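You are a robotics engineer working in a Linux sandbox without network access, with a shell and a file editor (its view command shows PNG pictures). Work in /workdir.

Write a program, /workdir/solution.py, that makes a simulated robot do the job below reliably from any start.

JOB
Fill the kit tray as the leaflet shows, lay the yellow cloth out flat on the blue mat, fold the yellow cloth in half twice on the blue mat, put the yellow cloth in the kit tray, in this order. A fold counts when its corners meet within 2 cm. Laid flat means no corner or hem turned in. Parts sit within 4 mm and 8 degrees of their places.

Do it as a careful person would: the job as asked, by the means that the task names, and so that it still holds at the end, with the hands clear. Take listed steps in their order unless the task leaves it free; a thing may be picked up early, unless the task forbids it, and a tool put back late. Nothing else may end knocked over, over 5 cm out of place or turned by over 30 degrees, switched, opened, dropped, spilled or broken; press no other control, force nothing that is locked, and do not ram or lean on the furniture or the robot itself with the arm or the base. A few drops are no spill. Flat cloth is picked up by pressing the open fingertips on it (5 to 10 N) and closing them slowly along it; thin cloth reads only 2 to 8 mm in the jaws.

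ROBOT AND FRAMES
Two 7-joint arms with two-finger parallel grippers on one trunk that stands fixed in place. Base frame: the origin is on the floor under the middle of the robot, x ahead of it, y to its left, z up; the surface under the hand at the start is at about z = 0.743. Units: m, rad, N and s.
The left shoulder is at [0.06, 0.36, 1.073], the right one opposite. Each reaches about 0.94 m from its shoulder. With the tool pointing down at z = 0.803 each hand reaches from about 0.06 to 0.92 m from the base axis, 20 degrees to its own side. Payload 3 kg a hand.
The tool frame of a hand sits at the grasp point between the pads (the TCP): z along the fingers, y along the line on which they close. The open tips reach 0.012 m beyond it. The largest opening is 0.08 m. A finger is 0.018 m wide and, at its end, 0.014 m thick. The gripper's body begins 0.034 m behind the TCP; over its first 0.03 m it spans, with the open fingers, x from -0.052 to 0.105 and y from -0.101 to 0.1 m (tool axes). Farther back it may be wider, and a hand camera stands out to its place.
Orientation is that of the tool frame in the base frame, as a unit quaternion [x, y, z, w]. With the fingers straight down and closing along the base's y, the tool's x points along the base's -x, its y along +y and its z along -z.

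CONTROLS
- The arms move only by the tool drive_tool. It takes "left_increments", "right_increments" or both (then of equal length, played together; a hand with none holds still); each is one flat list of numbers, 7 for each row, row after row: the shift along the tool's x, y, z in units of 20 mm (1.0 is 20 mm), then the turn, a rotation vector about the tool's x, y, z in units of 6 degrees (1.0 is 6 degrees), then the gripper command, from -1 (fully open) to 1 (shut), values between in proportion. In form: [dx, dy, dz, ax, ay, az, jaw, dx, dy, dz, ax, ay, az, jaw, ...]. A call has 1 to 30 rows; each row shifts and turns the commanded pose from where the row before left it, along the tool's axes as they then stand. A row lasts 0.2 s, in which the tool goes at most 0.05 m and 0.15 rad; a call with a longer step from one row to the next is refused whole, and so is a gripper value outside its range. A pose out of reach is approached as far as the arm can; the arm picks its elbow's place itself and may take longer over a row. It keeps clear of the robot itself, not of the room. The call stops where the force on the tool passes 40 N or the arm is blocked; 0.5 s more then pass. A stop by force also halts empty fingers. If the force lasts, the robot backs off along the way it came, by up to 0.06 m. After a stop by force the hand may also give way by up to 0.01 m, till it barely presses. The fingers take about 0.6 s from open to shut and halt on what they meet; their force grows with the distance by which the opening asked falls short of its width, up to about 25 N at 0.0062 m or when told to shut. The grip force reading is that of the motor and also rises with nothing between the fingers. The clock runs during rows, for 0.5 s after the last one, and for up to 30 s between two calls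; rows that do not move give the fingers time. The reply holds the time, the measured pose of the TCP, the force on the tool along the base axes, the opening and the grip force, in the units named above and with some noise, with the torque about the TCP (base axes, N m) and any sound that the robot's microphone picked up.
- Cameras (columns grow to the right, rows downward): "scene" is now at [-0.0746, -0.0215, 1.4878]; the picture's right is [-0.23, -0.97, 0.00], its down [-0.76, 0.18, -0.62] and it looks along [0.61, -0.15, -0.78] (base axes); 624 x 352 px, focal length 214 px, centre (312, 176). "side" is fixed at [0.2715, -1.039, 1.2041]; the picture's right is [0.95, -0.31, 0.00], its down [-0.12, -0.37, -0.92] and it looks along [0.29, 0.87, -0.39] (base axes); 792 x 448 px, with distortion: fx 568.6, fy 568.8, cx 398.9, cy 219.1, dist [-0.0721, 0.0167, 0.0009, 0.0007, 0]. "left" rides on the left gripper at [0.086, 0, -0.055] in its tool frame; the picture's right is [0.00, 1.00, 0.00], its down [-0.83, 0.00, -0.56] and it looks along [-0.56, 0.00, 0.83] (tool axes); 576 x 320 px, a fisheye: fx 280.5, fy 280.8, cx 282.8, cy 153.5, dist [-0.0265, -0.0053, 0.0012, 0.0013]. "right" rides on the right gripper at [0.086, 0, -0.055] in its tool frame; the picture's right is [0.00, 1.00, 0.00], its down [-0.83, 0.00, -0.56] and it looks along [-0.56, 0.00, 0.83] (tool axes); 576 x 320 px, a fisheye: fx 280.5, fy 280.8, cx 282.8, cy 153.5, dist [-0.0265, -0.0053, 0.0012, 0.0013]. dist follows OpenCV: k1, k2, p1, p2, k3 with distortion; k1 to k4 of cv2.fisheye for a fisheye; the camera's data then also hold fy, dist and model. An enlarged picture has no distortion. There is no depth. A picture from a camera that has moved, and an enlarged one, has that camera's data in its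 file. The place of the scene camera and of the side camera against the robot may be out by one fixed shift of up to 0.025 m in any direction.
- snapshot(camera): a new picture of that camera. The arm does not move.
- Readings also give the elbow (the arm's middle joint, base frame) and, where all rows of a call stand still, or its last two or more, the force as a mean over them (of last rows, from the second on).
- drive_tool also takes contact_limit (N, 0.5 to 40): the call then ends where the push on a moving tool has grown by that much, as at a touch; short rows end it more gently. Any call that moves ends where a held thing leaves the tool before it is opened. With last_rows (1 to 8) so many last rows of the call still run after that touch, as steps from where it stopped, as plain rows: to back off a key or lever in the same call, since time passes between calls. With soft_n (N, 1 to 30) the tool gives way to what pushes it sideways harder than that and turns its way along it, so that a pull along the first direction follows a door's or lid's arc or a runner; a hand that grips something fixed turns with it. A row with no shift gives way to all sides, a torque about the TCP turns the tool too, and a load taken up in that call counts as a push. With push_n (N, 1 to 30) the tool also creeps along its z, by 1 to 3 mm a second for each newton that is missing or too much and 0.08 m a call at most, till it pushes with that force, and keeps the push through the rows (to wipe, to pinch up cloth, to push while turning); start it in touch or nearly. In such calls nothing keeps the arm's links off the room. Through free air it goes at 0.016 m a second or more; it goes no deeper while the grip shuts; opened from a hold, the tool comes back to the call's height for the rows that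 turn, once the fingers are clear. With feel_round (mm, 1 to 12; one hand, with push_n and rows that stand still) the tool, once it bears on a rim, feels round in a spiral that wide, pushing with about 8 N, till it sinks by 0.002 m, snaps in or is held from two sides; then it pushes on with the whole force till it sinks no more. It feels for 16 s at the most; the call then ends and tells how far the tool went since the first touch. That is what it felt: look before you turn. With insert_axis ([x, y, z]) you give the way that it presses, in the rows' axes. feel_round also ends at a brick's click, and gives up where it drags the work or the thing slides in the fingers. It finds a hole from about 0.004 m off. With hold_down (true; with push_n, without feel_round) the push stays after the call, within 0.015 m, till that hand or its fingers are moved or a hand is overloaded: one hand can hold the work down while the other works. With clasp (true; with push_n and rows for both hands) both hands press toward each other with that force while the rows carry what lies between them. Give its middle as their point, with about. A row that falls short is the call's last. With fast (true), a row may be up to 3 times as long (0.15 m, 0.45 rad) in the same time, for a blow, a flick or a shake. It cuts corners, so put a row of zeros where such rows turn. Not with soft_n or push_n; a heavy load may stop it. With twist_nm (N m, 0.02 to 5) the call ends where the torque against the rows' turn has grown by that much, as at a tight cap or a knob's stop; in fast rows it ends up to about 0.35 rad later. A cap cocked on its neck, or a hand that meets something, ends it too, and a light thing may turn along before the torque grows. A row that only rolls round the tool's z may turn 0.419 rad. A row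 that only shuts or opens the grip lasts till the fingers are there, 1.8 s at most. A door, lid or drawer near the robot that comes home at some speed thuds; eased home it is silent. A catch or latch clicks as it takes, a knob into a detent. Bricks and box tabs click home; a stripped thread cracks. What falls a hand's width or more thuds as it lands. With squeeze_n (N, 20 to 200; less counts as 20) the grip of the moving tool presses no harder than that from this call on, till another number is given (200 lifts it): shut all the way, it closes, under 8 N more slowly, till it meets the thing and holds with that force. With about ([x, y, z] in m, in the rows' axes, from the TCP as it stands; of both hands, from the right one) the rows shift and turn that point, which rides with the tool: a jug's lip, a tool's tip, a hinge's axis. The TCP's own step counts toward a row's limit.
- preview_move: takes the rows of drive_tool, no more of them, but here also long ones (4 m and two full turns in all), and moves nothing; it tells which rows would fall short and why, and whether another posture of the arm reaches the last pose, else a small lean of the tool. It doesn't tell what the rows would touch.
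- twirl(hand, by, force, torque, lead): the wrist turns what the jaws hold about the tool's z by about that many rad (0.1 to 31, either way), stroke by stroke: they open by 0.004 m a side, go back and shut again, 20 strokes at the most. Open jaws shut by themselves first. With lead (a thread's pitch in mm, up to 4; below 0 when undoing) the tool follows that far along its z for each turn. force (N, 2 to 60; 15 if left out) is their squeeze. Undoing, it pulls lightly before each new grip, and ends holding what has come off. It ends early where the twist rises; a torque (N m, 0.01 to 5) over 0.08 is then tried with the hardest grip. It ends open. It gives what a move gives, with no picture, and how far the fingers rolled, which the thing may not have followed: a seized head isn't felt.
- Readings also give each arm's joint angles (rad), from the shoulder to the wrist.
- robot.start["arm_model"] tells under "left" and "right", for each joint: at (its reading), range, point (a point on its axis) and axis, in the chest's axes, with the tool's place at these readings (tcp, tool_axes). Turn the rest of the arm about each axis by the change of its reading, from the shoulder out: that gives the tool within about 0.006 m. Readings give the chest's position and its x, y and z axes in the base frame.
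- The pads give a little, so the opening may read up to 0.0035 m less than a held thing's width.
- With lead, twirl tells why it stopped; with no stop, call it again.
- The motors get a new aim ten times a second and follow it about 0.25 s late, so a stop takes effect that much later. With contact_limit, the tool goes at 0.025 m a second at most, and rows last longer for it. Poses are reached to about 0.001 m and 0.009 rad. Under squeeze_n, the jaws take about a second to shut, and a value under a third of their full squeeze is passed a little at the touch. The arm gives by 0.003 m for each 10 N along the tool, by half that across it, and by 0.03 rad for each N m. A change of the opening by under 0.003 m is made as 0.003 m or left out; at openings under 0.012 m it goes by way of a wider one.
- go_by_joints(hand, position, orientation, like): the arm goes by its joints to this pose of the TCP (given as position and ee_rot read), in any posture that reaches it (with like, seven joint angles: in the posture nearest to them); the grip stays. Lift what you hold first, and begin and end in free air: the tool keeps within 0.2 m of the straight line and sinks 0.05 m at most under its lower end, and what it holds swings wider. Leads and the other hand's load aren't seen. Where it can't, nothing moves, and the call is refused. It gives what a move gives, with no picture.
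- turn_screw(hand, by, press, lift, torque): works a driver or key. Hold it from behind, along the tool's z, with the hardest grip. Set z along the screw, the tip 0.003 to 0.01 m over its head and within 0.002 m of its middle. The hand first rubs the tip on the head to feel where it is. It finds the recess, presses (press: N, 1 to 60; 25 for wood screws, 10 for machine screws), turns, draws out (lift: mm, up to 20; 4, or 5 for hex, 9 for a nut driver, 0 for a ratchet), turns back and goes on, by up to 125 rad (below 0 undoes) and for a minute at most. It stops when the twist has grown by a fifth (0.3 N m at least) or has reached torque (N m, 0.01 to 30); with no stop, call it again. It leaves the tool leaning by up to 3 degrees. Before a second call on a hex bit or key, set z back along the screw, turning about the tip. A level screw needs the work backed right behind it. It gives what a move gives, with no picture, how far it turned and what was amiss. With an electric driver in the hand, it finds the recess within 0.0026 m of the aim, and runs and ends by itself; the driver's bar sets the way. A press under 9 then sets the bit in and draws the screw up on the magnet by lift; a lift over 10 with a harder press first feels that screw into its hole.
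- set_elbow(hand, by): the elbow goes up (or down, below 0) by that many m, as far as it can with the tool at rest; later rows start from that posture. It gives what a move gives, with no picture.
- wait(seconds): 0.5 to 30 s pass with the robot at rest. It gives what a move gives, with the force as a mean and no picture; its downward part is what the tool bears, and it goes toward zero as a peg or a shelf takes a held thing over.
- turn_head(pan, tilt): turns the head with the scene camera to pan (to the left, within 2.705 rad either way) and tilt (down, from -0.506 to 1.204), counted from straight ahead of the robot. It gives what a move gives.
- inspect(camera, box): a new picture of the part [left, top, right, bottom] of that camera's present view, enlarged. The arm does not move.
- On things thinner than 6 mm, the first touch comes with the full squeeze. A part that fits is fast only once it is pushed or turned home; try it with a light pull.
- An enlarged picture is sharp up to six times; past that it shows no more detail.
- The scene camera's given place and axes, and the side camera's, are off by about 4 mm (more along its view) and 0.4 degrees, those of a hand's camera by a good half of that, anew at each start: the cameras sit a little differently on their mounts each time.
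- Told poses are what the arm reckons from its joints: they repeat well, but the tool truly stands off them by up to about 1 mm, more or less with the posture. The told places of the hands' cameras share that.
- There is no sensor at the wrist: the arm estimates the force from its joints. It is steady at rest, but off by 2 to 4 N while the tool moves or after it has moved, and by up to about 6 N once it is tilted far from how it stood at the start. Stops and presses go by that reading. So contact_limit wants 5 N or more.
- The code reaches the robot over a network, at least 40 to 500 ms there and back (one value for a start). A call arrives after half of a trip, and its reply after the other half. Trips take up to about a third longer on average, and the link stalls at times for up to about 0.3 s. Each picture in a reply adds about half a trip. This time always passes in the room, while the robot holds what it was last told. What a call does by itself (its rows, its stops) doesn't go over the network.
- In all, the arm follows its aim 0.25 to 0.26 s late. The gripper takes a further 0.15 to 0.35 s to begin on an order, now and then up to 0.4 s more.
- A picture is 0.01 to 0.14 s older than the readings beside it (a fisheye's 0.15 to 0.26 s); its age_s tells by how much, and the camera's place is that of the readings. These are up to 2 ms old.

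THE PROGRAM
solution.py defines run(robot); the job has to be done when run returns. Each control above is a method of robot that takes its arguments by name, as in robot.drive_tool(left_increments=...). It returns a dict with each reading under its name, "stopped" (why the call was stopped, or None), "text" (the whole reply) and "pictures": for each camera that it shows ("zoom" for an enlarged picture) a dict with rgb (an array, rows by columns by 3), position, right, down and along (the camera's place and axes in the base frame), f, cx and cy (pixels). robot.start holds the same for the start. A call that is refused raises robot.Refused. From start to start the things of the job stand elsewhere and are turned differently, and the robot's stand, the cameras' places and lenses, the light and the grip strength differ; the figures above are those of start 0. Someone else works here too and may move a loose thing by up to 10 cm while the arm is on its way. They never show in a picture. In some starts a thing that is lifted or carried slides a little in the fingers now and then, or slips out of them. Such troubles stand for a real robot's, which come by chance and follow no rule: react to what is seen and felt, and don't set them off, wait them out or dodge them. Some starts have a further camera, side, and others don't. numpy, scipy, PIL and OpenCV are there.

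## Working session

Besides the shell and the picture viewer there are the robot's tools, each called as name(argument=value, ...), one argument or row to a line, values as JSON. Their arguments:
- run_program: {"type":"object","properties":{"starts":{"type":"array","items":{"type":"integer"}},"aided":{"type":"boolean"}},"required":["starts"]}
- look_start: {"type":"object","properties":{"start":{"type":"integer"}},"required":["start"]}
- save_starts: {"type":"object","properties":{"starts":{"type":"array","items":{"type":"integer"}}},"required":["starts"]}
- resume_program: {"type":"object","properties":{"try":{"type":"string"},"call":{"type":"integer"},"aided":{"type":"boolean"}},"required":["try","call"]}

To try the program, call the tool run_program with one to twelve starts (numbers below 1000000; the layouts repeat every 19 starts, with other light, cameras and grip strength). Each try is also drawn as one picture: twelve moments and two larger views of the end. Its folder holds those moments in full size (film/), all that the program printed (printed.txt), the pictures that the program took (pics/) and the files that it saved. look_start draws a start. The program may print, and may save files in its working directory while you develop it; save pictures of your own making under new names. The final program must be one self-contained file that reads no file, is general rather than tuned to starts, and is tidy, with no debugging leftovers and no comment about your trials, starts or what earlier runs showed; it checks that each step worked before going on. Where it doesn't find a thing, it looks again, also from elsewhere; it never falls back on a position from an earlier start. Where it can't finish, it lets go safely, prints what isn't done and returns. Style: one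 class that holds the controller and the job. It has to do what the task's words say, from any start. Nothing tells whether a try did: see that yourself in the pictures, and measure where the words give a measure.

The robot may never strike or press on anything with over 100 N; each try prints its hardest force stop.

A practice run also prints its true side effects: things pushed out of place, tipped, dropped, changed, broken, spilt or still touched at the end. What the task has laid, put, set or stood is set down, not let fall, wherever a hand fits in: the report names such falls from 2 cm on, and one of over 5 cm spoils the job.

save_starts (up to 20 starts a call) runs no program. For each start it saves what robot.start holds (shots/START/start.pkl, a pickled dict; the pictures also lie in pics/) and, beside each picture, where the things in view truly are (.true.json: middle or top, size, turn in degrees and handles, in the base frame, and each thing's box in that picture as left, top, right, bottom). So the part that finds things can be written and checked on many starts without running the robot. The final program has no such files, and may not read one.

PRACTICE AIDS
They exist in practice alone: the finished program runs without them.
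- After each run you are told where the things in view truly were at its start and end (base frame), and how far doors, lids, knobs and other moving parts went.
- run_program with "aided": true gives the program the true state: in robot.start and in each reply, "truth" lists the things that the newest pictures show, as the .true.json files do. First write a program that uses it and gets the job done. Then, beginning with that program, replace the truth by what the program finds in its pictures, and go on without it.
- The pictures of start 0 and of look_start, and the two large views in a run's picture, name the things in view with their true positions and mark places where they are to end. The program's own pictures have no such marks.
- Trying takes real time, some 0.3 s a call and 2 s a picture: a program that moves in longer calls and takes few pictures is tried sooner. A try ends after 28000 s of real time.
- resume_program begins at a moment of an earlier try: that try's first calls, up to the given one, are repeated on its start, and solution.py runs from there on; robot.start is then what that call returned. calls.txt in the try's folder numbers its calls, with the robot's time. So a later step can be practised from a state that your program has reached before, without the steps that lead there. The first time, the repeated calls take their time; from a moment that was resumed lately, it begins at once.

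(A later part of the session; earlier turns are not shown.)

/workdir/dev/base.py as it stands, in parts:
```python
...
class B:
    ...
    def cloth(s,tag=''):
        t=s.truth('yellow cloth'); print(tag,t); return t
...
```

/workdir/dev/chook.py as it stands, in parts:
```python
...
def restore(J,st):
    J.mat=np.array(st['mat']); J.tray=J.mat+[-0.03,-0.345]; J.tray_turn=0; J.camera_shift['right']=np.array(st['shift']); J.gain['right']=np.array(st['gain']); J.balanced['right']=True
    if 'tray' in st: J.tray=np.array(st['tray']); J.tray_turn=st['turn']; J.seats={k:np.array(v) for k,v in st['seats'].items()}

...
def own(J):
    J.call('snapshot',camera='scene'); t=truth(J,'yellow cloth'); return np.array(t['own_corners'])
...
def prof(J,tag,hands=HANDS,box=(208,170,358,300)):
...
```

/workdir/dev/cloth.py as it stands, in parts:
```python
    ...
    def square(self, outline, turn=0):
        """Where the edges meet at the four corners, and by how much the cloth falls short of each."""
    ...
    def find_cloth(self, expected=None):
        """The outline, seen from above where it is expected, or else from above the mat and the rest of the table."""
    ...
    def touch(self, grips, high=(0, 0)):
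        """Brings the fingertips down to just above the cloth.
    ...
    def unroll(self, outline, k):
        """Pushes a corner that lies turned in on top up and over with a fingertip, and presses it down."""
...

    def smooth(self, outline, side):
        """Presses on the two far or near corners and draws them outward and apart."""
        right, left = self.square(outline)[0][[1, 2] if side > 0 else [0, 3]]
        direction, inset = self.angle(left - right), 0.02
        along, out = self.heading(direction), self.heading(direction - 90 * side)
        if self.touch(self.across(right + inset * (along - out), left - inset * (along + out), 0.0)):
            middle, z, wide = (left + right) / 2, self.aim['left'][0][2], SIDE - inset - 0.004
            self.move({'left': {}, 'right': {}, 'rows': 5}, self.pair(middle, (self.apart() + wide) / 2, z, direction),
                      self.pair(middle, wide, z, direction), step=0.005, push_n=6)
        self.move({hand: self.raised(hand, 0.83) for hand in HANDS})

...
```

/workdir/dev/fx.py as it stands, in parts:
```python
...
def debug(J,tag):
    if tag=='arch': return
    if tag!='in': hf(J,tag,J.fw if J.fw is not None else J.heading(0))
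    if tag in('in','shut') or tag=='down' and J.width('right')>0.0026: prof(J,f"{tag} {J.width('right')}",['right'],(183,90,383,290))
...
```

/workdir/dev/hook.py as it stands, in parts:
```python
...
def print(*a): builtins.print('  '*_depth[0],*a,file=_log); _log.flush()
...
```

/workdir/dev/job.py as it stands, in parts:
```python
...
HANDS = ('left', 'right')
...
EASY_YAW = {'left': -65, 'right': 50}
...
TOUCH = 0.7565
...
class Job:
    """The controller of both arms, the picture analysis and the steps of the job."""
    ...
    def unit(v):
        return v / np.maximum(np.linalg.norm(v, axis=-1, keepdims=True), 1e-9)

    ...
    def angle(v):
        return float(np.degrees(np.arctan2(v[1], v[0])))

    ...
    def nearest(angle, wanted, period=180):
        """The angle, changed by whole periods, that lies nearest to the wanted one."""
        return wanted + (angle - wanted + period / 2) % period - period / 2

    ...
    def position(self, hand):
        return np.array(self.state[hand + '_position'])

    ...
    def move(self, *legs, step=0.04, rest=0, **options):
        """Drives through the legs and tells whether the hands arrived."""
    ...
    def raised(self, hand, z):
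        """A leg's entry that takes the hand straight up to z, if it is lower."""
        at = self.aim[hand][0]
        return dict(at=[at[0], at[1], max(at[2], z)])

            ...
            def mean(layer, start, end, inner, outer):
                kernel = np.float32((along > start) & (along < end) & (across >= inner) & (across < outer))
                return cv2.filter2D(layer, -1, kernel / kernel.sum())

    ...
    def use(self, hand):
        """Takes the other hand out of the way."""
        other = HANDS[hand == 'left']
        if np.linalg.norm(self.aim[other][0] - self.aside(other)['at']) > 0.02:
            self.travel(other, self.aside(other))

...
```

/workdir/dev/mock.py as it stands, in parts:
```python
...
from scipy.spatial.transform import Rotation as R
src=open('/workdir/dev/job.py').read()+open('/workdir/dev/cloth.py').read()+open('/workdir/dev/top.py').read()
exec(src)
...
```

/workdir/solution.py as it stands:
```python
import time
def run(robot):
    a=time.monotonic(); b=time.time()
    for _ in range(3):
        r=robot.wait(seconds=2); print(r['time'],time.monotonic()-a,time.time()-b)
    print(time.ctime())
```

```bash
cd /workdir; python3 - <<'E'
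import cv2,numpy as np,glob,pickle
v=sorted(glob.glob('runs/157_start119/v*.png'))[-12:]
ims=[cv2.resize(cv2.imread(f),(460,460)) for f in v]
cv2.imwrite('dev/m.png',np.vstack([np.hstack(ims[i:i+4]) for i in (0,4,8)]))
E
sed -n 260,470p dev/job.py
```

```text
        off = np.abs((hue - middle + 180) % 360 - 180)
        return (np.clip(2.5 - 2 * off / spread, 0, 1) * np.clip(0.5 + (saturation - least) / 0.16, 0, 1)
                * np.clip((value - 15) / 20, 0, 1))

    @staticmethod
    def ring_mean(layer, cell, inner, outer):
        """The mean of the map over a ring round each cell."""
        n = int(outer / cell) + 1
        radius = np.hypot(*np.mgrid[-n:n + 1, -n:n + 1])
        kernel = np.clip(outer / cell + 0.5 - radius, 0, 1)
        if inner:
            kernel *= np.clip(radius - inner / cell + 0.5, 0, 1)
        return cv2.filter2D(layer, -1, np.float32(kernel / kernel.sum()))

    @staticmethod
    def peak(score, grid):
        """The place and the height of the map's highest peak."""
        i, j = np.unravel_index(np.argmax(score), score.shape)
        near = np.s_[max(i - 4, 0):i + 5, max(j - 4, 0):j + 5]
        weight = np.clip(score[near] - (score[i, j] - 0.08), 0, None)
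        return np.tensordot(weight, grid[near], 2) / weight.sum(), float(score[i, j])

    # ------------------------------------------------------------------ finding things

    def rectangle(self, picture, colour, z, sides):
        """The middle and the turn of the rectangle of this colour and size (along x, along y), or None."""
        grid = self.grid(picture['position'], 0.7, 0.002)
        mask = np.uint8(self.plan(picture, grid, z, self.tint(picture['rgb'], colour)) > 0.4)
        mask = cv2.morphologyEx(mask, cv2.MORPH_CLOSE, np.ones((3, 3), np.uint8))
        for contour in cv2.findContours(mask, cv2.RETR_EXTERNAL, cv2.CHAIN_APPROX_NONE)[0]:
            if cv2.contourArea(contour) * 0.002 ** 2 > 0.5 * sides[0] * sides[1]:
                middle, size, turn = cv2.minAreaRect(np.float32(grid[contour[:, 0, 1], contour[:, 0, 0]]))
                if np.abs(np.sort(size) - np.sort(sides)).max() < 0.03:
                    return np.array(middle), self.nearest(turn, 0, 90)
        return None

    def fuse_score(self, picture, colour, grid, floor):
        """How well a fuse of this colour, standing on the floor at each cell, fits the picture."""
        cell = grid[1, 0, 0] - grid[0, 0, 0]
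        tint = self.tint(picture['rgb'], colour)
        levels = [self.plan(picture, grid, floor + height, tint) for height in (0.020, 0.028, 0.036)]
        body = np.min([self.ring_mean(level, cell, 0.005, 0.009) for level in levels], axis=0)
        around = self.ring_mean(levels[1], cell, 0.02, 0.026)
        grey = self.plan(picture, grid, floor + FUSE_HEIGHT, self.tint(picture['rgb'], 'grey'))
        top = self.plan(picture, grid, floor + FUSE_HEIGHT, tint)
        tip = self.ring_mean(grey * (1 - top), cell, 0, 0.004) - 0.5 * self.ring_mean(grey, cell, 0.006, 0.009)
        return body * (0.45 * (1 - around) + 0.8 * np.clip(tip, 0, 1))

    def lying_fuse(self, picture, colour, grid, floor, free=True):
        """The middle, the score and the tip's direction of the best fit of a fuse that lies on its side."""
        cell = grid[1, 0, 0] - grid[0, 0, 0]
        vivid = self.tint(picture['rgb'], colour) * np.clip(np.ptp(picture['rgb'], axis=2) / 90, 0, 1.2)
        vivid, grey = (self.plan(picture, grid, floor + FUSE_RADIUS, layer)
                       for layer in (vivid, self.tint(picture['rgb'], 'grey')))
        offsets = self.grid((0, 0), 0.036, cell)
        scores = []
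        for direction in range(0, 360, 10):
            along, across = offsets @ self.heading(direction), np.abs(offsets @ self.heading(direction + 90))

            def mean(layer, start, end, inner, outer):
                kernel = np.float32((along > start) & (along < end) & (across >= inner) & (across < outer))
                return cv2.filter2D(layer, -1, kernel / kernel.sum())

            body = np.minimum(mean(vivid, -0.02, -0.008, 0, 0.01), mean(vivid, -0.002, 0.014, 0, 0.008))
            outside = (mean(vivid, -0.02, 0.01, 0.012, 0.018) + mean(vivid, -0.03, -0.021, 0, 0.011)
                       + mean(vivid, 0.015, 0.026, 0.008, 0.014)) / 3
            ends = (mean(grey, -0.025, -0.02, 0, 0.01) + mean(grey, 0.02, 0.025, 0, 0.004)) / 2
            scores.append((0.6 * (body - outside) + 0.8 * ends * np.minimum(2 * body, 1)) * free)
        direction = int(np.argmax([score.max() for score in scores]))
        return *self.peak(scores[direction], grid), 10 * direction

    def tape_score(self, picture, grid, floor):
        cell = grid[1, 0, 0] - grid[0, 0, 0]
        top = self.plan(picture, grid, floor + TAPE_HEIGHT, self.tint(picture['rgb'], TAPE))
        return (self.ring_mean(top, cell, 0.021, TAPE_RADIUS) - self.ring_mean(top, cell, 0.013, 0.020)
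                - 0.3 * self.ring_mean(top, cell, TAPE_RADIUS, 0.034))

    def part_score(self, picture, colour, grid, floor):
        if colour == TAPE:
            return self.tape_score(picture, grid, floor)
        return self.fuse_score(picture, colour, grid, floor)

    def seat_score(self, picture, colour, grid):
        """How well the ring of this colour, or for the tape the post, fits the picture at each cell."""
        cell = grid[1, 0, 0] - grid[0, 0, 0]
        bright = picture['rgb'].max(axis=2) / 130
        if colour == TAPE:
            top = self.plan(picture, grid, POST, self.tint(picture['rgb'], 'grey') * bright)
            return self.ring_mean(top, cell, 0.009, 0.013) - self.ring_mean(top, cell, 0.013, 0.017)
        ring = self.plan(picture, grid, RACK, self.tint(picture['rgb'], colour) * bright)
        return (self.ring_mean(ring, cell, 0.012, 0.0165) - 0.5 * self.ring_mean(ring, cell, 0.008, 0.012)
                - 0.5 * self.ring_mean(ring, cell, 0.0165, 0.021))

    @staticmethod
    def steepest(hand, spot, near, far):
        """The pitch that has the camera look down on the spot as steeply as the arm's reach allows."""
        return float(np.interp(np.linalg.norm(spot[:2] - SHOULDER[hand]), [near, far], [-30, -4]))

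    def overview(self, hand, spot, box=None, distance=0.47):
        """A picture from high above the spot."""
        view = self.viewpoint([*spot, TABLE], distance, 0, self.steepest(hand, spot, 1.07 - distance, 0.82))
        self.travel(hand, dict(view, jaws=0.08))
        self.move({hand: view})
        picture = self.picture(hand, box)
        if self.mat is not None and not self.balanced[hand]:
            self.balance(hand, picture)
        return picture

    def close_look(self, hand, point, yaw, pitch, **jaws):
        """An enlarged picture of the point from near by."""
        view = dict(self.viewpoint(point, CLOSE, yaw, pitch), **jaws)
        legs = [{hand: self.raised(hand, 0.85)}]
        if abs(yaw - self.aim[hand][1][0]) > 45 and min(pitch, self.aim[hand][1][1]) < -10:
            legs += [{hand: dict(pitch=0)}, {hand: dict(view, pitch=0)}]
        self.move(*legs, {hand: view}, rest=2)
        return self.picture(hand, CLOSE_BOX)

    def find_rectangle(self, colour, z, sides, spots):
        """Looks from above one spot after the other till the whole rectangle is seen."""
        for spot in spots:
            for _ in range(2):
                picture = self.overview('right', spot)
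                found = self.rectangle(picture, colour, z, sides)
                if found is not None and np.linalg.norm(found[0] - spot) < 0.12:
                    return found
                grid = self.grid(spot, 0.45, 0.005)
                share = self.ring_mean(self.plan(picture, grid, z, self.tint(picture['rgb'], colour)), 0.005, 0, 0.15)
                middle, score = self.peak(share, grid)
                if score < 0.4:
                    break
                spot = middle if found is None else found[0]
        raise LookupError(f'nothing {colour} of {sides[0]} by {sides[1]} m is to be seen')

    def find_mat(self):
        """Finds the mat, and once more in balanced colours."""
        self.mat, _ = self.find_rectangle('blue', MAT, MAT_SIDES, np.array([(0.58, -0.07), (0.45, -0.2), (0.65, 0.05)]))
        self.mat, _ = self.find_rectangle('blue', MAT, MAT_SIDES, self.mat + [(0, 0), (-0.05, 0.05)])

    def find_tray(self):
        first = self.mat + [0, -0.35] if self.tray is None else self.tray
        spots = np.array([first, (0.55, -0.4), (0.45, -0.55), (0.6, -0.25)])
        tray, turn = self.find_rectangle('red', RIM, TRAY_SIDES, spots)
        if self.seats and (np.linalg.norm(tray - self.tray) > 0.006 or abs(turn - self.tray_turn) > 2):
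            axes = np.stack([self.heading(turn - self.tray_turn), self.heading(turn - self.tray_turn + 90)])
            self.seats = {colour: tray + (seat - self.tray) @ axes for colour, seat in self.seats.items()}
        self.tray, self.tray_turn = tray, turn

    def calibrate(self, hand, point, score, yaw):
        """Corrects the camera's place by what it sees of one thing from two opposite sides."""
        seen = []
        for side in (yaw - 180, yaw):
            picture = self.close_look(hand, point, side, STRAIGHT_DOWN)
            grid = self.grid(point, 0.02, 0.0005)
            seen.append(self.peak(score(picture, grid), grid))
        error = (seen[1][0] - seen[0][0]) / 2
        if min(seen[0][1], seen[1][1]) > 0.3 and np.linalg.norm(error) < 0.008 and abs(self.aim[hand][1][0] - yaw) < 5:
            self.camera_shift[hand] = self.camera_shift[hand] - self.aim[hand][2].inv().apply([*error, 0])
            self.calibrated[hand] = True

    def find_seats(self):
        """Finds the tray, and in it the four rings and the post."""
        for _ in range(3):
            self.find_tray()
            picture = self.picture('right', (143, 33, 423, 313))
            grid = self.grid(self.tray, 0.17, 0.001)
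            found = {c: self.peak(self.seat_score(picture, c, grid), grid) for c in PARTS}
            self.seats.update({c: spot for c, (spot, score) in found.items() if score > 0.3})
            if len(self.seats) == len(PARTS):
                break
        else:
            raise LookupError('the rings and the post of the tray are not to be seen')
        if not self.calibrated['right']:
            self.calibrate('right', [*self.seats['yellow'], RACK],
                           lambda picture, grid: self.seat_score(picture, 'yellow', grid), 90)

    def find_parts(self, hand, spot, wanted):
        """Notes the loose parts, and the cloth, that are seen from above the spot."""
        picture = self.overview(hand, spot, (123, 0, 443, 300))
        grid = self.grid(spot, 0.3, 0.001)
        coarse = grid[::5, ::5]
        self.cloth_cells = coarse[self.plan(picture, coarse, 0.76, self.tint(picture['rgb'], 'yellow')) > 0.5]
        for colour in PARTS[len(self.seated):]:
            free = grid[..., 0] > self.mat[0] - TABLE_EDGE
            for place in [*self.seats.values(), *self.mistaken.get(colour, [])]:
                free &= np.linalg.norm(grid - place, axis=-1) > 0.02
            place, score = self.peak(self.part_score(picture, colour, grid, TABLE + 0.001) * free, grid)
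            if score < 0.55 and colour == wanted != TAPE:
                middle, fit, _ = self.lying_fuse(picture, colour, grid[::2, ::2], TABLE, free[::2, ::2])
                if fit > score:
                    place, score = middle, fit
            if score > (0.35 if colour == wanted else 0.55):
                self.parts[colour] = place

    def floor(self, spot):
        """The height of what a thing at this spot stands on."""
        if np.all(np.abs(spot - self.tray) < np.array(TRAY_SIDES) / 2):
            return TRAY_FLOOR
        return MAT if np.all(np.abs(spot - self.mat) < np.array(MAT_SIDES) / 2) else TABLE

    # ------------------------------------------------------------------ the kit

    def use(self, hand):
        """Takes the other hand out of the way."""
        other = HANDS[hand == 'left']
        if np.linalg.norm(self.aim[other][0] - self.aside(other)['at']) > 0.02:
            self.travel(other, self.aside(other))

    def fill_tray(self):
        self.find_seats()
        for colour in PARTS:
            if not any(self.advance(colour) for _ in range(16)):
```

View /workdir/dev/m.png

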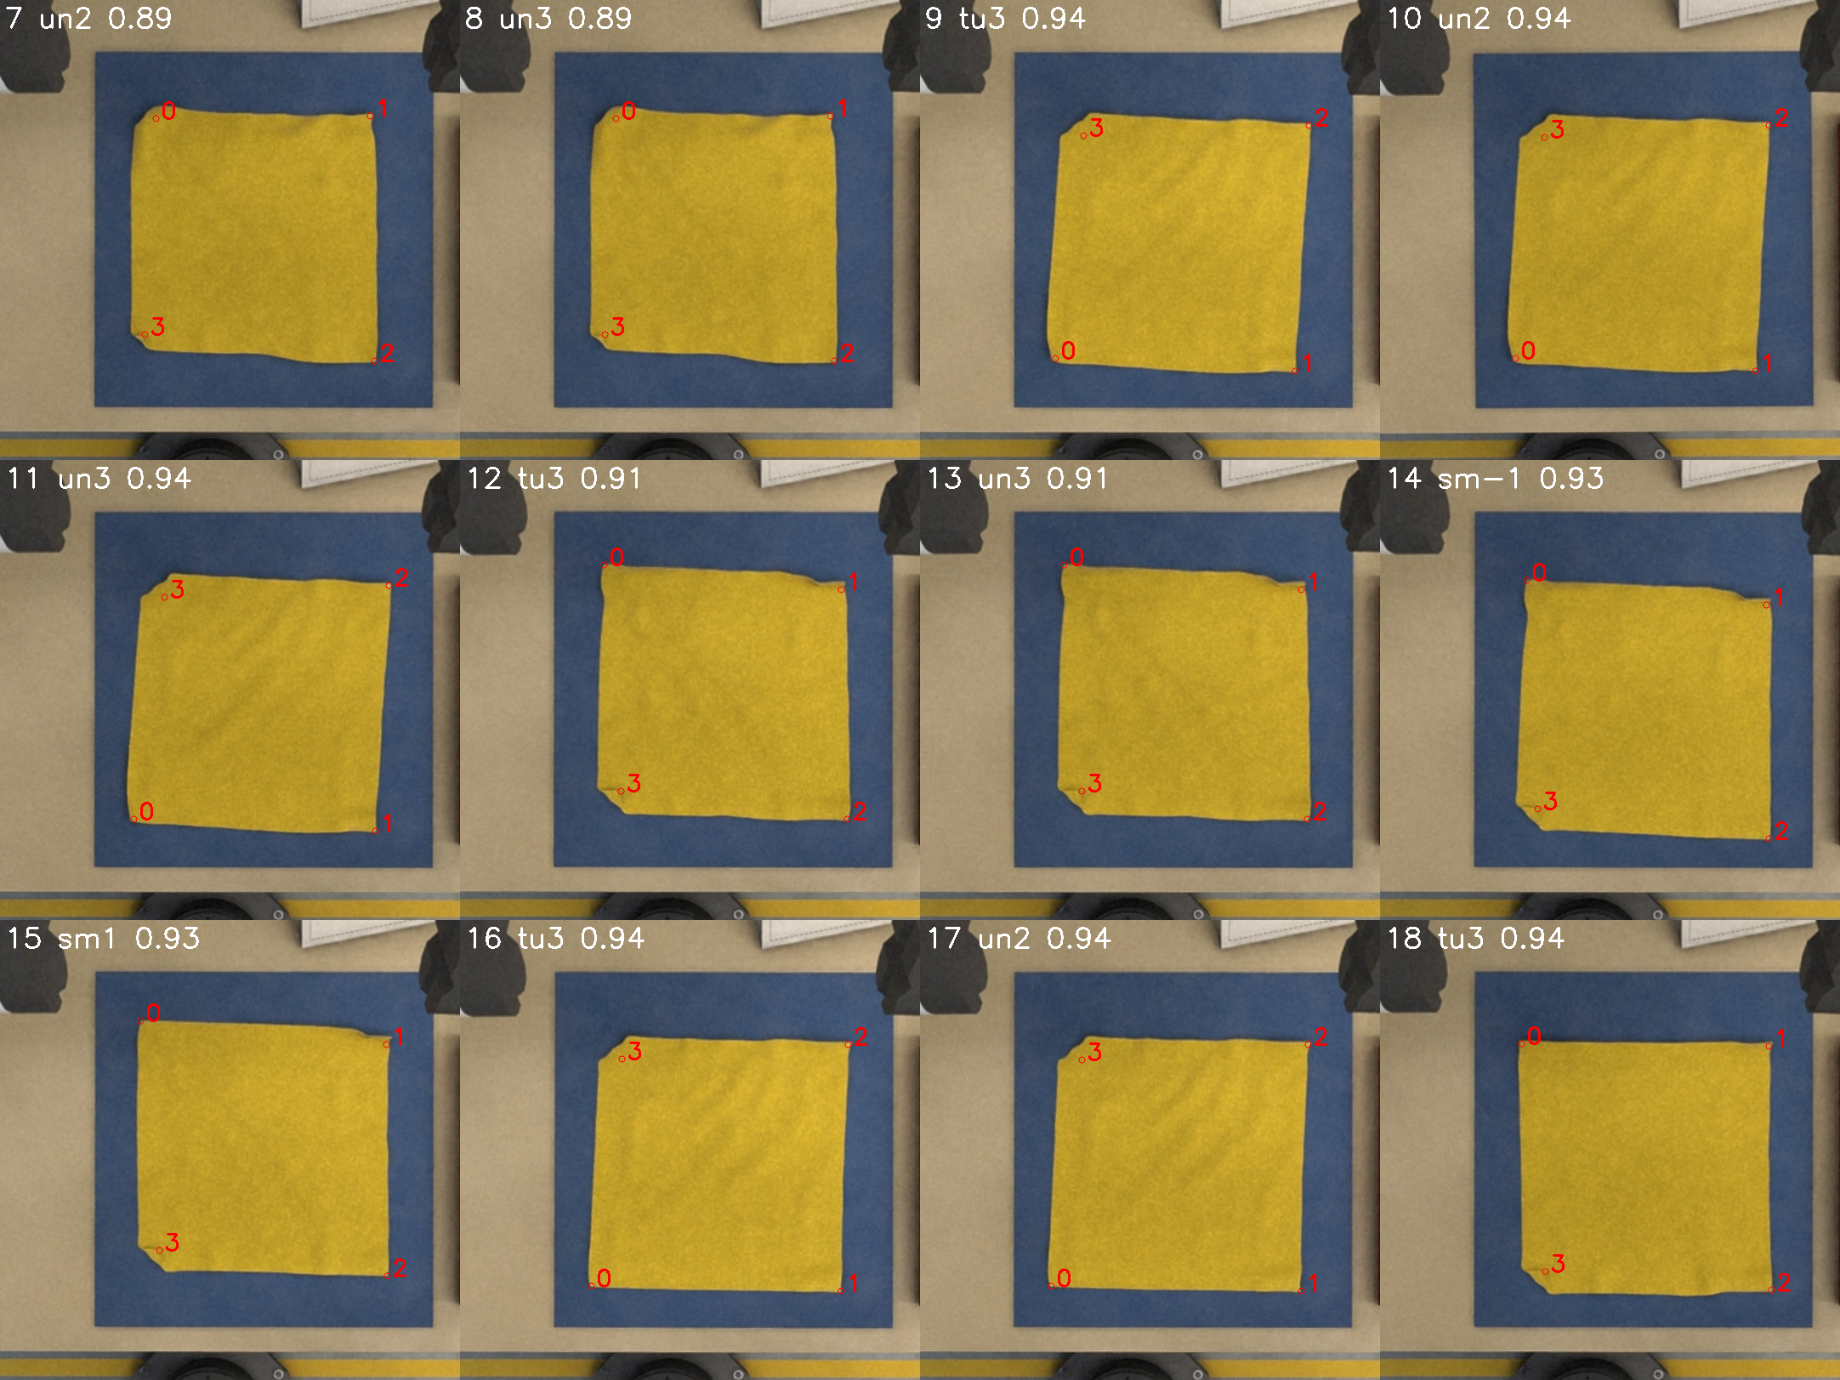

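```bash
cd /workdir; sed -n 470,665p dev/job.py
```

```text
            if not any(self.advance(colour) for _ in range(16)):
                raise LookupError(f'the {colour} part could not be put in its place')
            self.seated.append(colour)

    def advance(self, colour):
        """Takes the part one step toward its seat, and tells whether it now sits there."""
        if not self.search(colour):
            self.mistaken.clear()
            return False
        hand = 'right' if np.linalg.norm(self.parts[colour] - SHOULDER['right']) < 0.74 else 'left'
        self.use(hand)
        spot, direction = self.locate(hand, colour)
        if spot is None:
            return False
        if direction is not None:
            neighbours = [other for other, place in self.parts.items() if np.linalg.norm(place - spot) < 0.045]
            if neighbours:
                self.parts[colour] = spot
                self.put_aside(hand, neighbours[0])
            elif hand == 'right' and np.linalg.norm(spot - self.mat - RELAY) < 0.08 and 55 < direction < 125:
                self.stand_up(colour, spot, direction)
            else:
                self.lay_ready(hand, colour, spot, direction)
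        elif self.pick(hand, colour, spot):
            if hand == 'right':
                return self.insert(colour) and self.is_seated(colour)
            self.set_down(hand, colour, GRIP[colour])
        return False

    def put_aside(self, hand, colour):
        """Takes a part that stands in the way to the mat."""
        spot, direction = self.locate(hand, colour)
        if spot is not None and direction is None and self.pick(hand, colour, spot):
            self.set_down(hand, colour, GRIP[colour])

    def search(self, colour):
        """Looks for a part where it was last, then over the whole table."""
        spots = [self.mat + offset for offset in ((-0.08, 0.36), (0, 0), (0, -0.35), (0.1, 0.45), (-0.18, 0.2))]
        if colour in self.last_seen:
            spots.insert(0, self.last_seen[colour])
        for spot in spots:
            if colour not in self.parts:
                spot = np.clip(spot, [0.35, -0.55], [0.7, self.mat[1] + 0.5])
                hand = 'left' if spot[1] > self.mat[1] + 0.15 else 'right'
                self.use(hand)
                self.find_parts(hand, spot, colour)
        return colour in self.parts

    def free_yaw(self, hand, colour):
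        """The turn of the hand that keeps the open fingers farthest from the part's neighbours."""
        spot = self.parts[colour]
        others = [place for c, place in self.parts.items() if c not in (colour, TAPE)]
        cloth = self.cloth_cells[np.linalg.norm(self.cloth_cells - spot, axis=1) > 0.018]
        best = self.angle(spot - SHOULDER[hand]) + (0 if hand == 'left' else 20)

        def room(yaw):
            fingers = spot + np.outer([-0.045, -0.03, 0.03, 0.045], self.heading(yaw + 90))
            gaps = [np.linalg.norm(fingers - place, axis=1).min() - FUSE_RADIUS for place in others]
            if len(cloth):
                gaps.append(np.linalg.norm(fingers[:, None] - cloth, axis=2).min() + 0.005)
            if self.floor(spot) == TRAY_FLOOR:
                gaps.append((np.array(TRAY_SIDES) / 2 - np.abs(fingers - self.tray)).min())
            return min(gaps + [0.035]) - 1e-5 * abs(yaw - best)

        return max(best + np.arange(-90, 90, 10), key=room)

    def locate(self, hand, colour):
        """Looks at the part from just above: its place or None, and for a fallen fuse its tip's direction."""
        yaw = self.free_yaw(hand, colour)
        spot = self.last_seen[colour] = self.parts.pop(colour)
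        for _ in range(3):
            floor = self.floor(spot)
            height = TAPE_HEIGHT if colour == TAPE else FUSE_HEIGHT
            picture = self.close_look(hand, [*spot, floor + height], yaw, 0, jaws=0.08)
            grid = self.grid(spot, 0.06, 0.0005)
            seen, score = self.peak(self.part_score(picture, colour, grid, floor), grid)
            if score < 0.85 and colour != TAPE:
                picture = self.close_look(hand, [*spot, floor + 0.03], yaw, self.steepest(hand, spot, 0.64, 0.8))
                middle, fit, direction = self.lying_fuse(picture, colour, self.grid(spot, 0.06, 0.001), floor)
                seen, score = self.peak(self.part_score(picture, colour, grid, floor), grid)
                if fit > max(score, 0.5):
                    return middle, direction
            if score < 0.45:
                break
            if np.linalg.norm(seen - spot) < 0.015:
                return seen, None
            spot = seen
        self.mistaken.setdefault(colour, []).append(spot)
        return None, None

    def holds(self, hand, colour):
        """Whether the part is in the jaws; if not, the place is noted for the search."""
        diameter = 2 * (TAPE_RADIUS if colour == TAPE else FUSE_RADIUS)
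        if self.opening[hand] == 0 and diameter - 0.006 < self.width(hand) < diameter + 0.004:
            return True
        self.last_seen[colour] = self.position(hand)[:2]
        self.mistaken.clear()
        return False

    def let_go(self, hand, jaws):
        self.move({hand: dict(jaws=jaws)}, rest=1)
        self.move({hand: self.raised(hand, 0.86)}, step=0.02)

    def take(self, hand, colour, at, **pose):
        """Comes down on a part, grips it and lifts it."""
        jaws = 0.08 if colour == TAPE else 0.044
        if (self.reach(hand, at=np.add(at, [0, 0, 0.042]), jaws=jaws, **pose)
                and self.move({hand: dict(at=at)}, step=0.005, contact_limit=9)):
            self.move({hand: dict(jaws=0.0)}, rest=2)
        if self.holds(hand, colour):
            self.move({hand: self.raised(hand, at[2] + CARRY - TABLE)}, step=0.02)
        if self.holds(hand, colour):
            return True
        self.let_go(hand, jaws)
        return False

    def pick(self, hand, colour, spot):
        return self.take(hand, colour, [*spot, self.floor(spot) + GRIP[colour]], pitch=0)

    def set_down(self, hand, colour, grip, **pose):
        """Puts the held part on the mat, where both hands can take it."""
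        spots = [self.mat + RELAY + offset for offset in ((0, 0), (0, -0.07), (0.06, -0.03))]
        spot = max(spots, key=lambda s: min([0.09] + [np.linalg.norm(s - p) for p in self.parts.values()]))
        self.move({hand: dict(at=[*spot, CARRY + grip], **pose)}, step=CARRY_STEP)
        if self.holds(hand, colour):
            self.move({hand: dict(at=[*spot, MAT + grip + 0.02])})
            self.move({hand: dict(at=[*spot, MAT + grip - 0.003])}, step=0.003, contact_limit=6)
            self.parts[colour] = spot
        self.let_go(hand, 0.08 if colour == TAPE else 0.044)

    def lay_ready(self, hand, colour, middle, direction):
        """Lays a fallen fuse on the mat with its tip to the left, ready to be stood up."""
        turn = self.nearest(90 - direction, 0, 360)
        yaw = self.nearest(direction, EASY_YAW[hand] - turn / 2)
        if self.take(hand, colour, [*middle, self.floor(middle) + 0.015], yaw=yaw, pitch=0):
            self.set_down(hand, colour, 0.015, yaw=yaw + turn)

    def stand_up(self, colour, middle, direction):
        """Grips a fallen fuse with the hand leaning over its tip, and leans the hand the other way."""
        if self.take('right', colour, [*middle + 0.009 * self.heading(direction), MAT + 0.017], yaw=direction, pitch=-42):
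            self.set_down('right', colour, 0.037, pitch=35)

    def insert(self, colour):
        """Carries the held part to the rack and puts it in its ring or over the post."""
        hand, tape, grip = 'right', colour == TAPE, GRIP[colour]
        self.move({hand: dict(at=[*self.mat + [0, -0.1], CARRY + grip], yaw=90)}, step=CARRY_STEP)
        for _ in range(3):
            if not self.holds(hand, colour):
                return False
            seat = self.seats[colour]
            picture = self.close_look(hand, [*seat + [0, 0.02], POST if tape else RACK], 90, STRAIGHT_DOWN)
            if not self.holds(hand, colour):
                return False
            grid = self.grid(seat, 0.015, 0.0005)
            seat, score = self.peak(self.seat_score(picture, colour, grid), grid)
            if score < 0.3:
                self.set_down(hand, colour, grip)
                self.find_seats()
                return False
            self.seats[colour] = seat
            self.move({hand: dict(at=[*seat, RACK + grip + 0.04], pitch=0)})
            if not self.holds(hand, colour):
                return False
            if self.lower_tape(seat) if tape else self.lower_fuse(seat):
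                self.let_go(hand, 0.066 if tape else 0.032)
                self.last_seen[colour] = seat
                return True
            self.move({hand: self.raised(hand, 0.84)}, step=0.02)
        self.set_down(hand, colour, grip)
        return False

    def lower_fuse(self, seat):
        hand, home = 'right', TRAY_FLOOR + FUSE_GRIP
        self.reach(hand, at=[*seat, home + 0.035])
        self.move({hand: dict(at=[*seat, home - 0.002])}, step=0.003, contact_limit=6)
        if self.position(hand)[2] > home + 0.011:
            self.move({hand: {}, 'rows': 10}, push_n=9, feel_round=5)
        return self.position(hand)[2] < home + 0.012

    def lower_tape(self, seat):
        hand, lowest = 'right', RIM + TIPS + 0.0015
        self.reach(hand, at=[*seat, lowest + 0.02])
        self.move({hand: dict(at=[*seat, lowest])}, step=0.003, contact_limit=6)
        return self.position(hand)[2] < lowest + 0.002

    def is_seated(self, colour):
        floor, height = (RACK, TAPE_HEIGHT) if colour == TAPE else (TRAY_FLOOR, FUSE_HEIGHT)
        seat = self.seats[colour]
        picture = self.close_look('right', [*seat, floor + height], 0, 0, jaws=0.08)
        grid = self.grid(seat, 0.03, 0.0005)
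        spot, score = self.peak(self.part_score(picture, colour, grid, floor), grid)
        return score > 0.35 and np.linalg.norm(spot - seat) < 0.009
```

```bash
cd /workdir; cat dev/mkr.sh; grep -n "def restore" -A14 dev/*hook.py dev/y.py | head -40; head -c 700 dev/y.py; grep -nE "unroll|turn_over|VIEW|view" runs/157_start119/log.txt | cut -c1-140 | sed -n 1,60p
```

```text
cd /workdir/dev; cat job.py cloth.py top.py hook.py chook.py fx.py $1.py > /workdir/solution.py; echo "ST=$(grep -h STATE /workdir/runs/$2/log.txt | sed 's/.*STATE//')" >> /workdir/solution.py; python3 -m py_compile /workdir/solution.py
dev/chook.py:37:def restore(J,st):
dev/chook.py-38-    J.mat=np.array(st['mat']); J.tray=J.mat+[-0.03,-0.345]; J.tray_turn=0; J.camera_shift['right']=np.array(st['shift']); J.gain['right']=np.array(st['gain']); J.balanced['right']=True
dev/chook.py-39-    if 'tray' in st: J.tray=np.array(st['tray']); J.tray_turn=st['turn']; J.seats={k:np.array(v) for k,v in st['seats'].items()}
dev/chook.py-40-
dev/chook.py-41-def look(J,tag):
dev/chook.py-42-    J.use('right'); J.tag=tag; o=J.see_cloth(); J.tag=''; return o
dev/chook.py-43-def area(o): return cv2.contourArea(np.float32(o))/0.09
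dev/chook.py-44-
dev/chook.py-45-def find(J):
dev/chook.py-46-    o=look(J,'T1')
dev/chook.py-47-    if o is None or o[:,1].mean()>J.mat[1]+0.17:
dev/chook.py-48-        c=J.mat+[0.1,0.3] if o is None else o.mean(0); J.use('left'); o=J.see_cloth('left',c-J.mat)
dev/chook.py-49-    return o
dev/chook.py-50-def state(run):
dev/chook.py-51-    import ast
def stage(J,tag,n,o=None):
    J.put_down(); o=look(J,tag) if n<3 else J.find_cloth(J.tray+[CLOTH_PLACE,0]); J.is_folded(o,n); print('RES',tag,'top',truth(J,'yellow cloth')['top_z'],'c',J.ncall); return o
def rp(J,tag,box=(183,90,383,290)): prof(J,f"{tag} {J.width('right')}",['right'],box)
def dbg(J,tag):
    _dbg(J,tag); rp(J,tag)
CLOSEUPS=False
def fr(J,tag,f):
    k=own(J); a=k[:,:2]@J.heading(f); b=k[:,:2]@J.heading(f+90); D=np.linalg.norm(k[:,None,:2]-k[None,:,:2],axis=2).max()
    print('DBG',tag,'fwd',np.round(1000*(a-a.mean())),'side',np.round(1000*(b-b.mean())),'z',np.round(1000*(k[:,2]-.744)),'gap',round(1000*D),[J.width(h) for h in HANDS])
def dl(J,tag,pic=True):
    k=own(J); D=n6: VIEW 1  c=29 area 0.189 (0.22, [89, 120, 142, 147, 229, 92], 0.811) j3 0.014 0.262
7: VIEW 2  c=33 area 0.208 (0.22, [89, 120, 142, 147, 229, 92], 0.811) j3 0.147 -0.031
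13:   VIEW 3  c=43 area 0.324 (0.36, [149, 25, 216, 266, 264, 203], 0.777) j3 0.119 0.555
17:   VIEW 4  c=56 area 0.304 (0.34, [241, 180, 106, 153, 331, 91], 0.778) j3 0.131 0.56
23:   VIEW 5  c=70 area 0.554 (0.6, [238, 166, 269, 201, 354, 138], 0.775) j3 0.316 0.436
30: VIEW 6 un c=88 area 0.888 (0.93, [250, 272, 288, 256, 384, 369], 0.756) j3 0.002 0.276
32: unroll arr(554, 2) 2 t=235 c=88
34: VIEW 7 un2 c=98 area 0.893 (0.94, [252, 272, 288, 254, 384, 369], 0.756) j3 0.014 0.394
36: unroll arr(556, 2) 3 t=259 c=98
38: VIEW 8 un3 c=108 area 0.892 (0.94, [252, 272, 288, 254, 384, 369], 0.756) j3 -0.005 0.332
41: turn_over arr(556, 2) 3 t=281 c=108
47: VIEW 9 tu3 c=124 area 0.940 (0.98, [282, 265, 289, 264, 405, 372], 0.758) j3 0.009 0.234
49: unroll arr(569, 2) 2 t=323 c=124
51: VIEW 10 un2 c=134 area 0.936 (0.98, [282, 264, 289, 262, 405, 370], 0.758) j3 0.019 0.264
53: unroll arr(568, 2) 3 t=347 c=134
55: VIEW 11 un3 c=144 area 0.940 (0.98, [284, 264, 289, 263, 407, 370], 0.755) j3 0.007 0.332
58: turn_over arr(570, 2) 3 t=368 c=144
64: VIEW 12 tu3 c=160 area 0.913 (0.96, [281, 268, 270, 267, 414, 351], 0.76) j3 0.01 0.234
66: unroll arr(563, 2) 3 t=411 c=160
68: VIEW 13 un3 c=170 area 0.913 (0.96, [281, 267, 270, 267, 414, 350], 0.76) j3 -0.009 0.326
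72: VIEW 14 sm-1 c=179 area 0.927 (0.97, [283, 274, 275, 269, 417, 361], 0.76) j3 0.012 0.253
76: VIEW 15 sm1 c=188 area 0.928 (0.99, [290, 270, 272, 271, 417, 360], 0.762) j3 0.016 0.258
79: turn_over arr(568, 2) 3 t=470 c=188
85: VIEW 16 tu3 c=204 area 0.940 (0.98, [294, 267, 290, 269, 415, 376], 0.756) j3 0.014 0.253
87: unroll arr(575, 2) 2 t=512 c=204
89: VIEW 17 un2 c=214 area 0.939 (0.98, [294, 267, 290, 268, 415, 375], 0.756) j3 0.019 0.393
92: turn_over arr(575, 2) 3 t=535 c=214
98: VIEW 18 tu3 c=230 area 0.940 (0.98, [291, 267, 287, 269, 413, 373], 0.757) j3 0.016 0.23
```

```bash
cd /workdir; grep -c STATE runs/157_start119/log.txt; cp dev/cloth.py dev/cloth_old15.py; python3 - <<'E'
p='dev/cloth.py'; s=open(p).read()
def rep(a,b):
    global s
    assert s.count(a)==1,(a,s.count(a)); s=s.replace(a,b)
rep('''    def smooth(self, outline, side):
''','''    def rub(self, outline, k, start=1.85, stop=1.0):
        """Rolls a corner that lies folded flat on top open, with a fingertip pressed on its point."""
        points, missing = self.square(outline)
        out, flap = self.unit(points[k] - points.mean(axis=0)), missing[k]
        hand = HANDS[k < 2]
        self.use(hand)

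        def leg(inside, z):
            return {hand: dict(at=[*points[k] - inside * flap * out, z])}

        if self.touch({hand: (points[k] - start * flap * out, self.nearest(self.angle(out), EASY_YAW[hand]), 0.0)}):
            self.move({hand: {}, 'rows': 5}, leg(stop, self.aim[hand][0][2]), step=0.003, push_n=5)
            self.debug('rub')
            self.move(leg(stop + 0.1, TOUCH + 0.4 * flap), leg(0.7, TOUCH + 0.5 * flap), leg(0.5, TOUCH + 0.1 * flap), step=0.004)
            self.move({hand: {}, 'rows': 5}, push_n=6)
        self.move({hand: self.raised(hand, 0.83)})

    def smooth(self, outline, side):
''')
open(p,'w').write(s)
E
cp dev/y.py dev/d4.py; cat >> dev/d4.py <<'E'
def dev(J):
    restore(J,ST)
    def dg(J,tag): print('DBG',tag,np.round(own(J)[3],4),J.position('left')); prof(J,tag,['left'],(183,90,383,290))
    Job.debug=dg
    def see():
        o=J.find_cloth(); m=J.square(o)[1]; print('RES missing',np.round(m*1000),np.round(own(J)[3],4),J.square(o)[0][3]); return o,m
    o,m=see()
    for a in ((1.85,1.0),(1.7,0.5)):
        J.rub(o,3,*a); o,m=see()
        if m[3]<0.0075: break
        J.unroll(o,3); o,m=see()
        if m[3]<0.0075: break
E
sh dev/mkr.sh d4 157_start119; tail -1 solution.py | cut -c1-200
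```

```text
1
ST= {'mat': [0.6093000173568726, -0.11950001120567322], 'shift': [0.0002368358926879129, -0.00036992229413501665, 0.00015974782671197626], 'gain': [1.0796828431648204, 1.0582647675003802, 1.0652741514
```

resume_program(
  try="157_start119",
  call=160,
  aided=true,
)

```text
start 119: the program ran to its end; ended at 502 s after 54 calls; force stops 1, the hardest at 40 N; side effects: none; picture: runs/159_start119/film.png
truly, at the start (base frame, m): green service fuse middle [0.502, 0.121, 0.765], turned 100.0 degrees; red service fuse middle [0.552, 0.155, 0.765], turned 126.0 degrees; blue service fuse middle [0.434, 0.272, 0.765], turned -96.0 degrees; yellow service fuse middle [0.504, 0.21, 0.765], turned 155.0 degrees; purple tape roll middle [0.55, 0.381, 0.749], turned 166.0 degrees; yellow cloth middle [0.738, 0.197, 0.761], its own corners [[0.778, 0.286, 0.741], [0.749, 0.202, 0.741], [0.67, 0.084, 0.743], [0.657, 0.203, 0.742]], 22% lying open; blue mat top [0.61, -0.12, 0.743], turned -90.0 degrees; kit tray top [0.54, -0.465, 0.744], turned -90.0 degrees; kit tray middle [0.58, -0.465, 0.76], turned -90.0 degrees
truly, at the end (base frame, m): green service fuse middle [0.609, 0.561, 0.765], turned 39.0 degrees; red service fuse middle [0.551, 0.563, 0.765], turned 41.0 degrees; blue service fuse middle [0.491, 0.562, 0.765], turned -173.0 degrees; yellow service fuse middle [0.431, 0.56, 0.765], turned 82.0 degrees; purple tape roll middle [0.529, 0.443, 0.749], turned 169.0 degrees; yellow cloth middle [0.587, -0.096, 0.744], its own corners [[0.736, 0.047, 0.744], [0.71, -0.238, 0.761], [0.438, -0.24, 0.751], [0.468, 0.027, 0.745]], 98% lying open; blue mat top [0.61, -0.12, 0.743], turned -90.0 degrees; kit tray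 top [0.54, -0.465, 0.744], turned -90.0 degrees
```

```bash
cd /workdir; cat runs/159_start119/log.txt | cut -c1-170; python3 - <<'E'
import cv2,numpy as np,glob
v=sorted(glob.glob('runs/159_start119/s0*.png'))+sorted(glob.glob('runs/159_start119/v*.png'))
ims=[cv2.resize(cv2.imread(f),(460,460)) for f in v]; ims+=[ims[0]*0]*8
cv2.imwrite('dev/m.png',np.vstack([np.hstack(ims[i:i+4]) for i in (0,4)]))
E
```

```text
 VIEW 1  c=3 area 0.913 (0.96, [281, 268, 270, 267, 414, 351], 0.76) j3 0.009 0.234
 RES missing [ 2.  2. -3. 20.] [0.49  0.001 0.746] [0.4657116  0.02649998]
 ~ 7 {'push_n': 5}  l[0.4795, 0.0117, 0.757] F[0.6, -1.2, 4.4] w0.0
 DBG rub [0.483 0.013 0.744] [0.4795 0.0117 0.757 ]
 ~ 11 {'push_n': 6}  l[0.4718, 0.0197, 0.7568] F[0.3, 1.9, 4.7] w0.0
 VIEW 2  c=17 area 0.928 (0.98, [286, 270, 273, 269, 414, 360], 0.76) j3 -0.012 0.333
 RES missing [ 1.  5. -4. 21.] [0.481 0.012 0.745] [0.45765656 0.0393802 ]
 ~ 22 {'push_n': 6}  l[0.4686, 0.0269, 0.7565] F[-1.8, 1.5, 6.9] w0.0
 VIEW 3 un3 c=28 area 0.926 (0.98, [286, 269, 273, 268, 414, 358], 0.76) j3 0.007 0.325
 RES missing [ 2.  5. -4. 19.] [0.482 0.011 0.745] [0.4582297  0.03650671]
 ~ 32 {'push_n': 5}  l[0.4658, 0.0284, 0.7569] F[-0.1, -2.5, 5.5] w0.0
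 DBG rub [0.47  0.027 0.744] [0.4658 0.0284 0.7569]
 ~ 36 {'push_n': 6}  l[0.4643, 0.0302, 0.757] F[-1.9, 1.7, 5.5] w0.0
 VIEW 4 un3 c=42 area 0.929 (0.98, [286, 269, 272, 269, 414, 359], 0.761) j3 -0.009 0.408
 RES missing [ 2.  6. -4. 21.] [0.468 0.027 0.745] [0.4426654  0.05409347]
 ~ 47 {'push_n': 6}  l[0.4541, 0.0424, 0.7566] F[-0.8, 2.5, 6.3] w0.0
 VIEW 5 un3 c=53 area 0.930 (0.98, [286, 269, 272, 269, 414, 359], 0.761) j3 0.016 0.326
 RES missing [ 1.  5. -3. 20.] [0.468 0.027 0.745] [0.4443808  0.05370081]
 end t 501.6 calls 54 real 152
```

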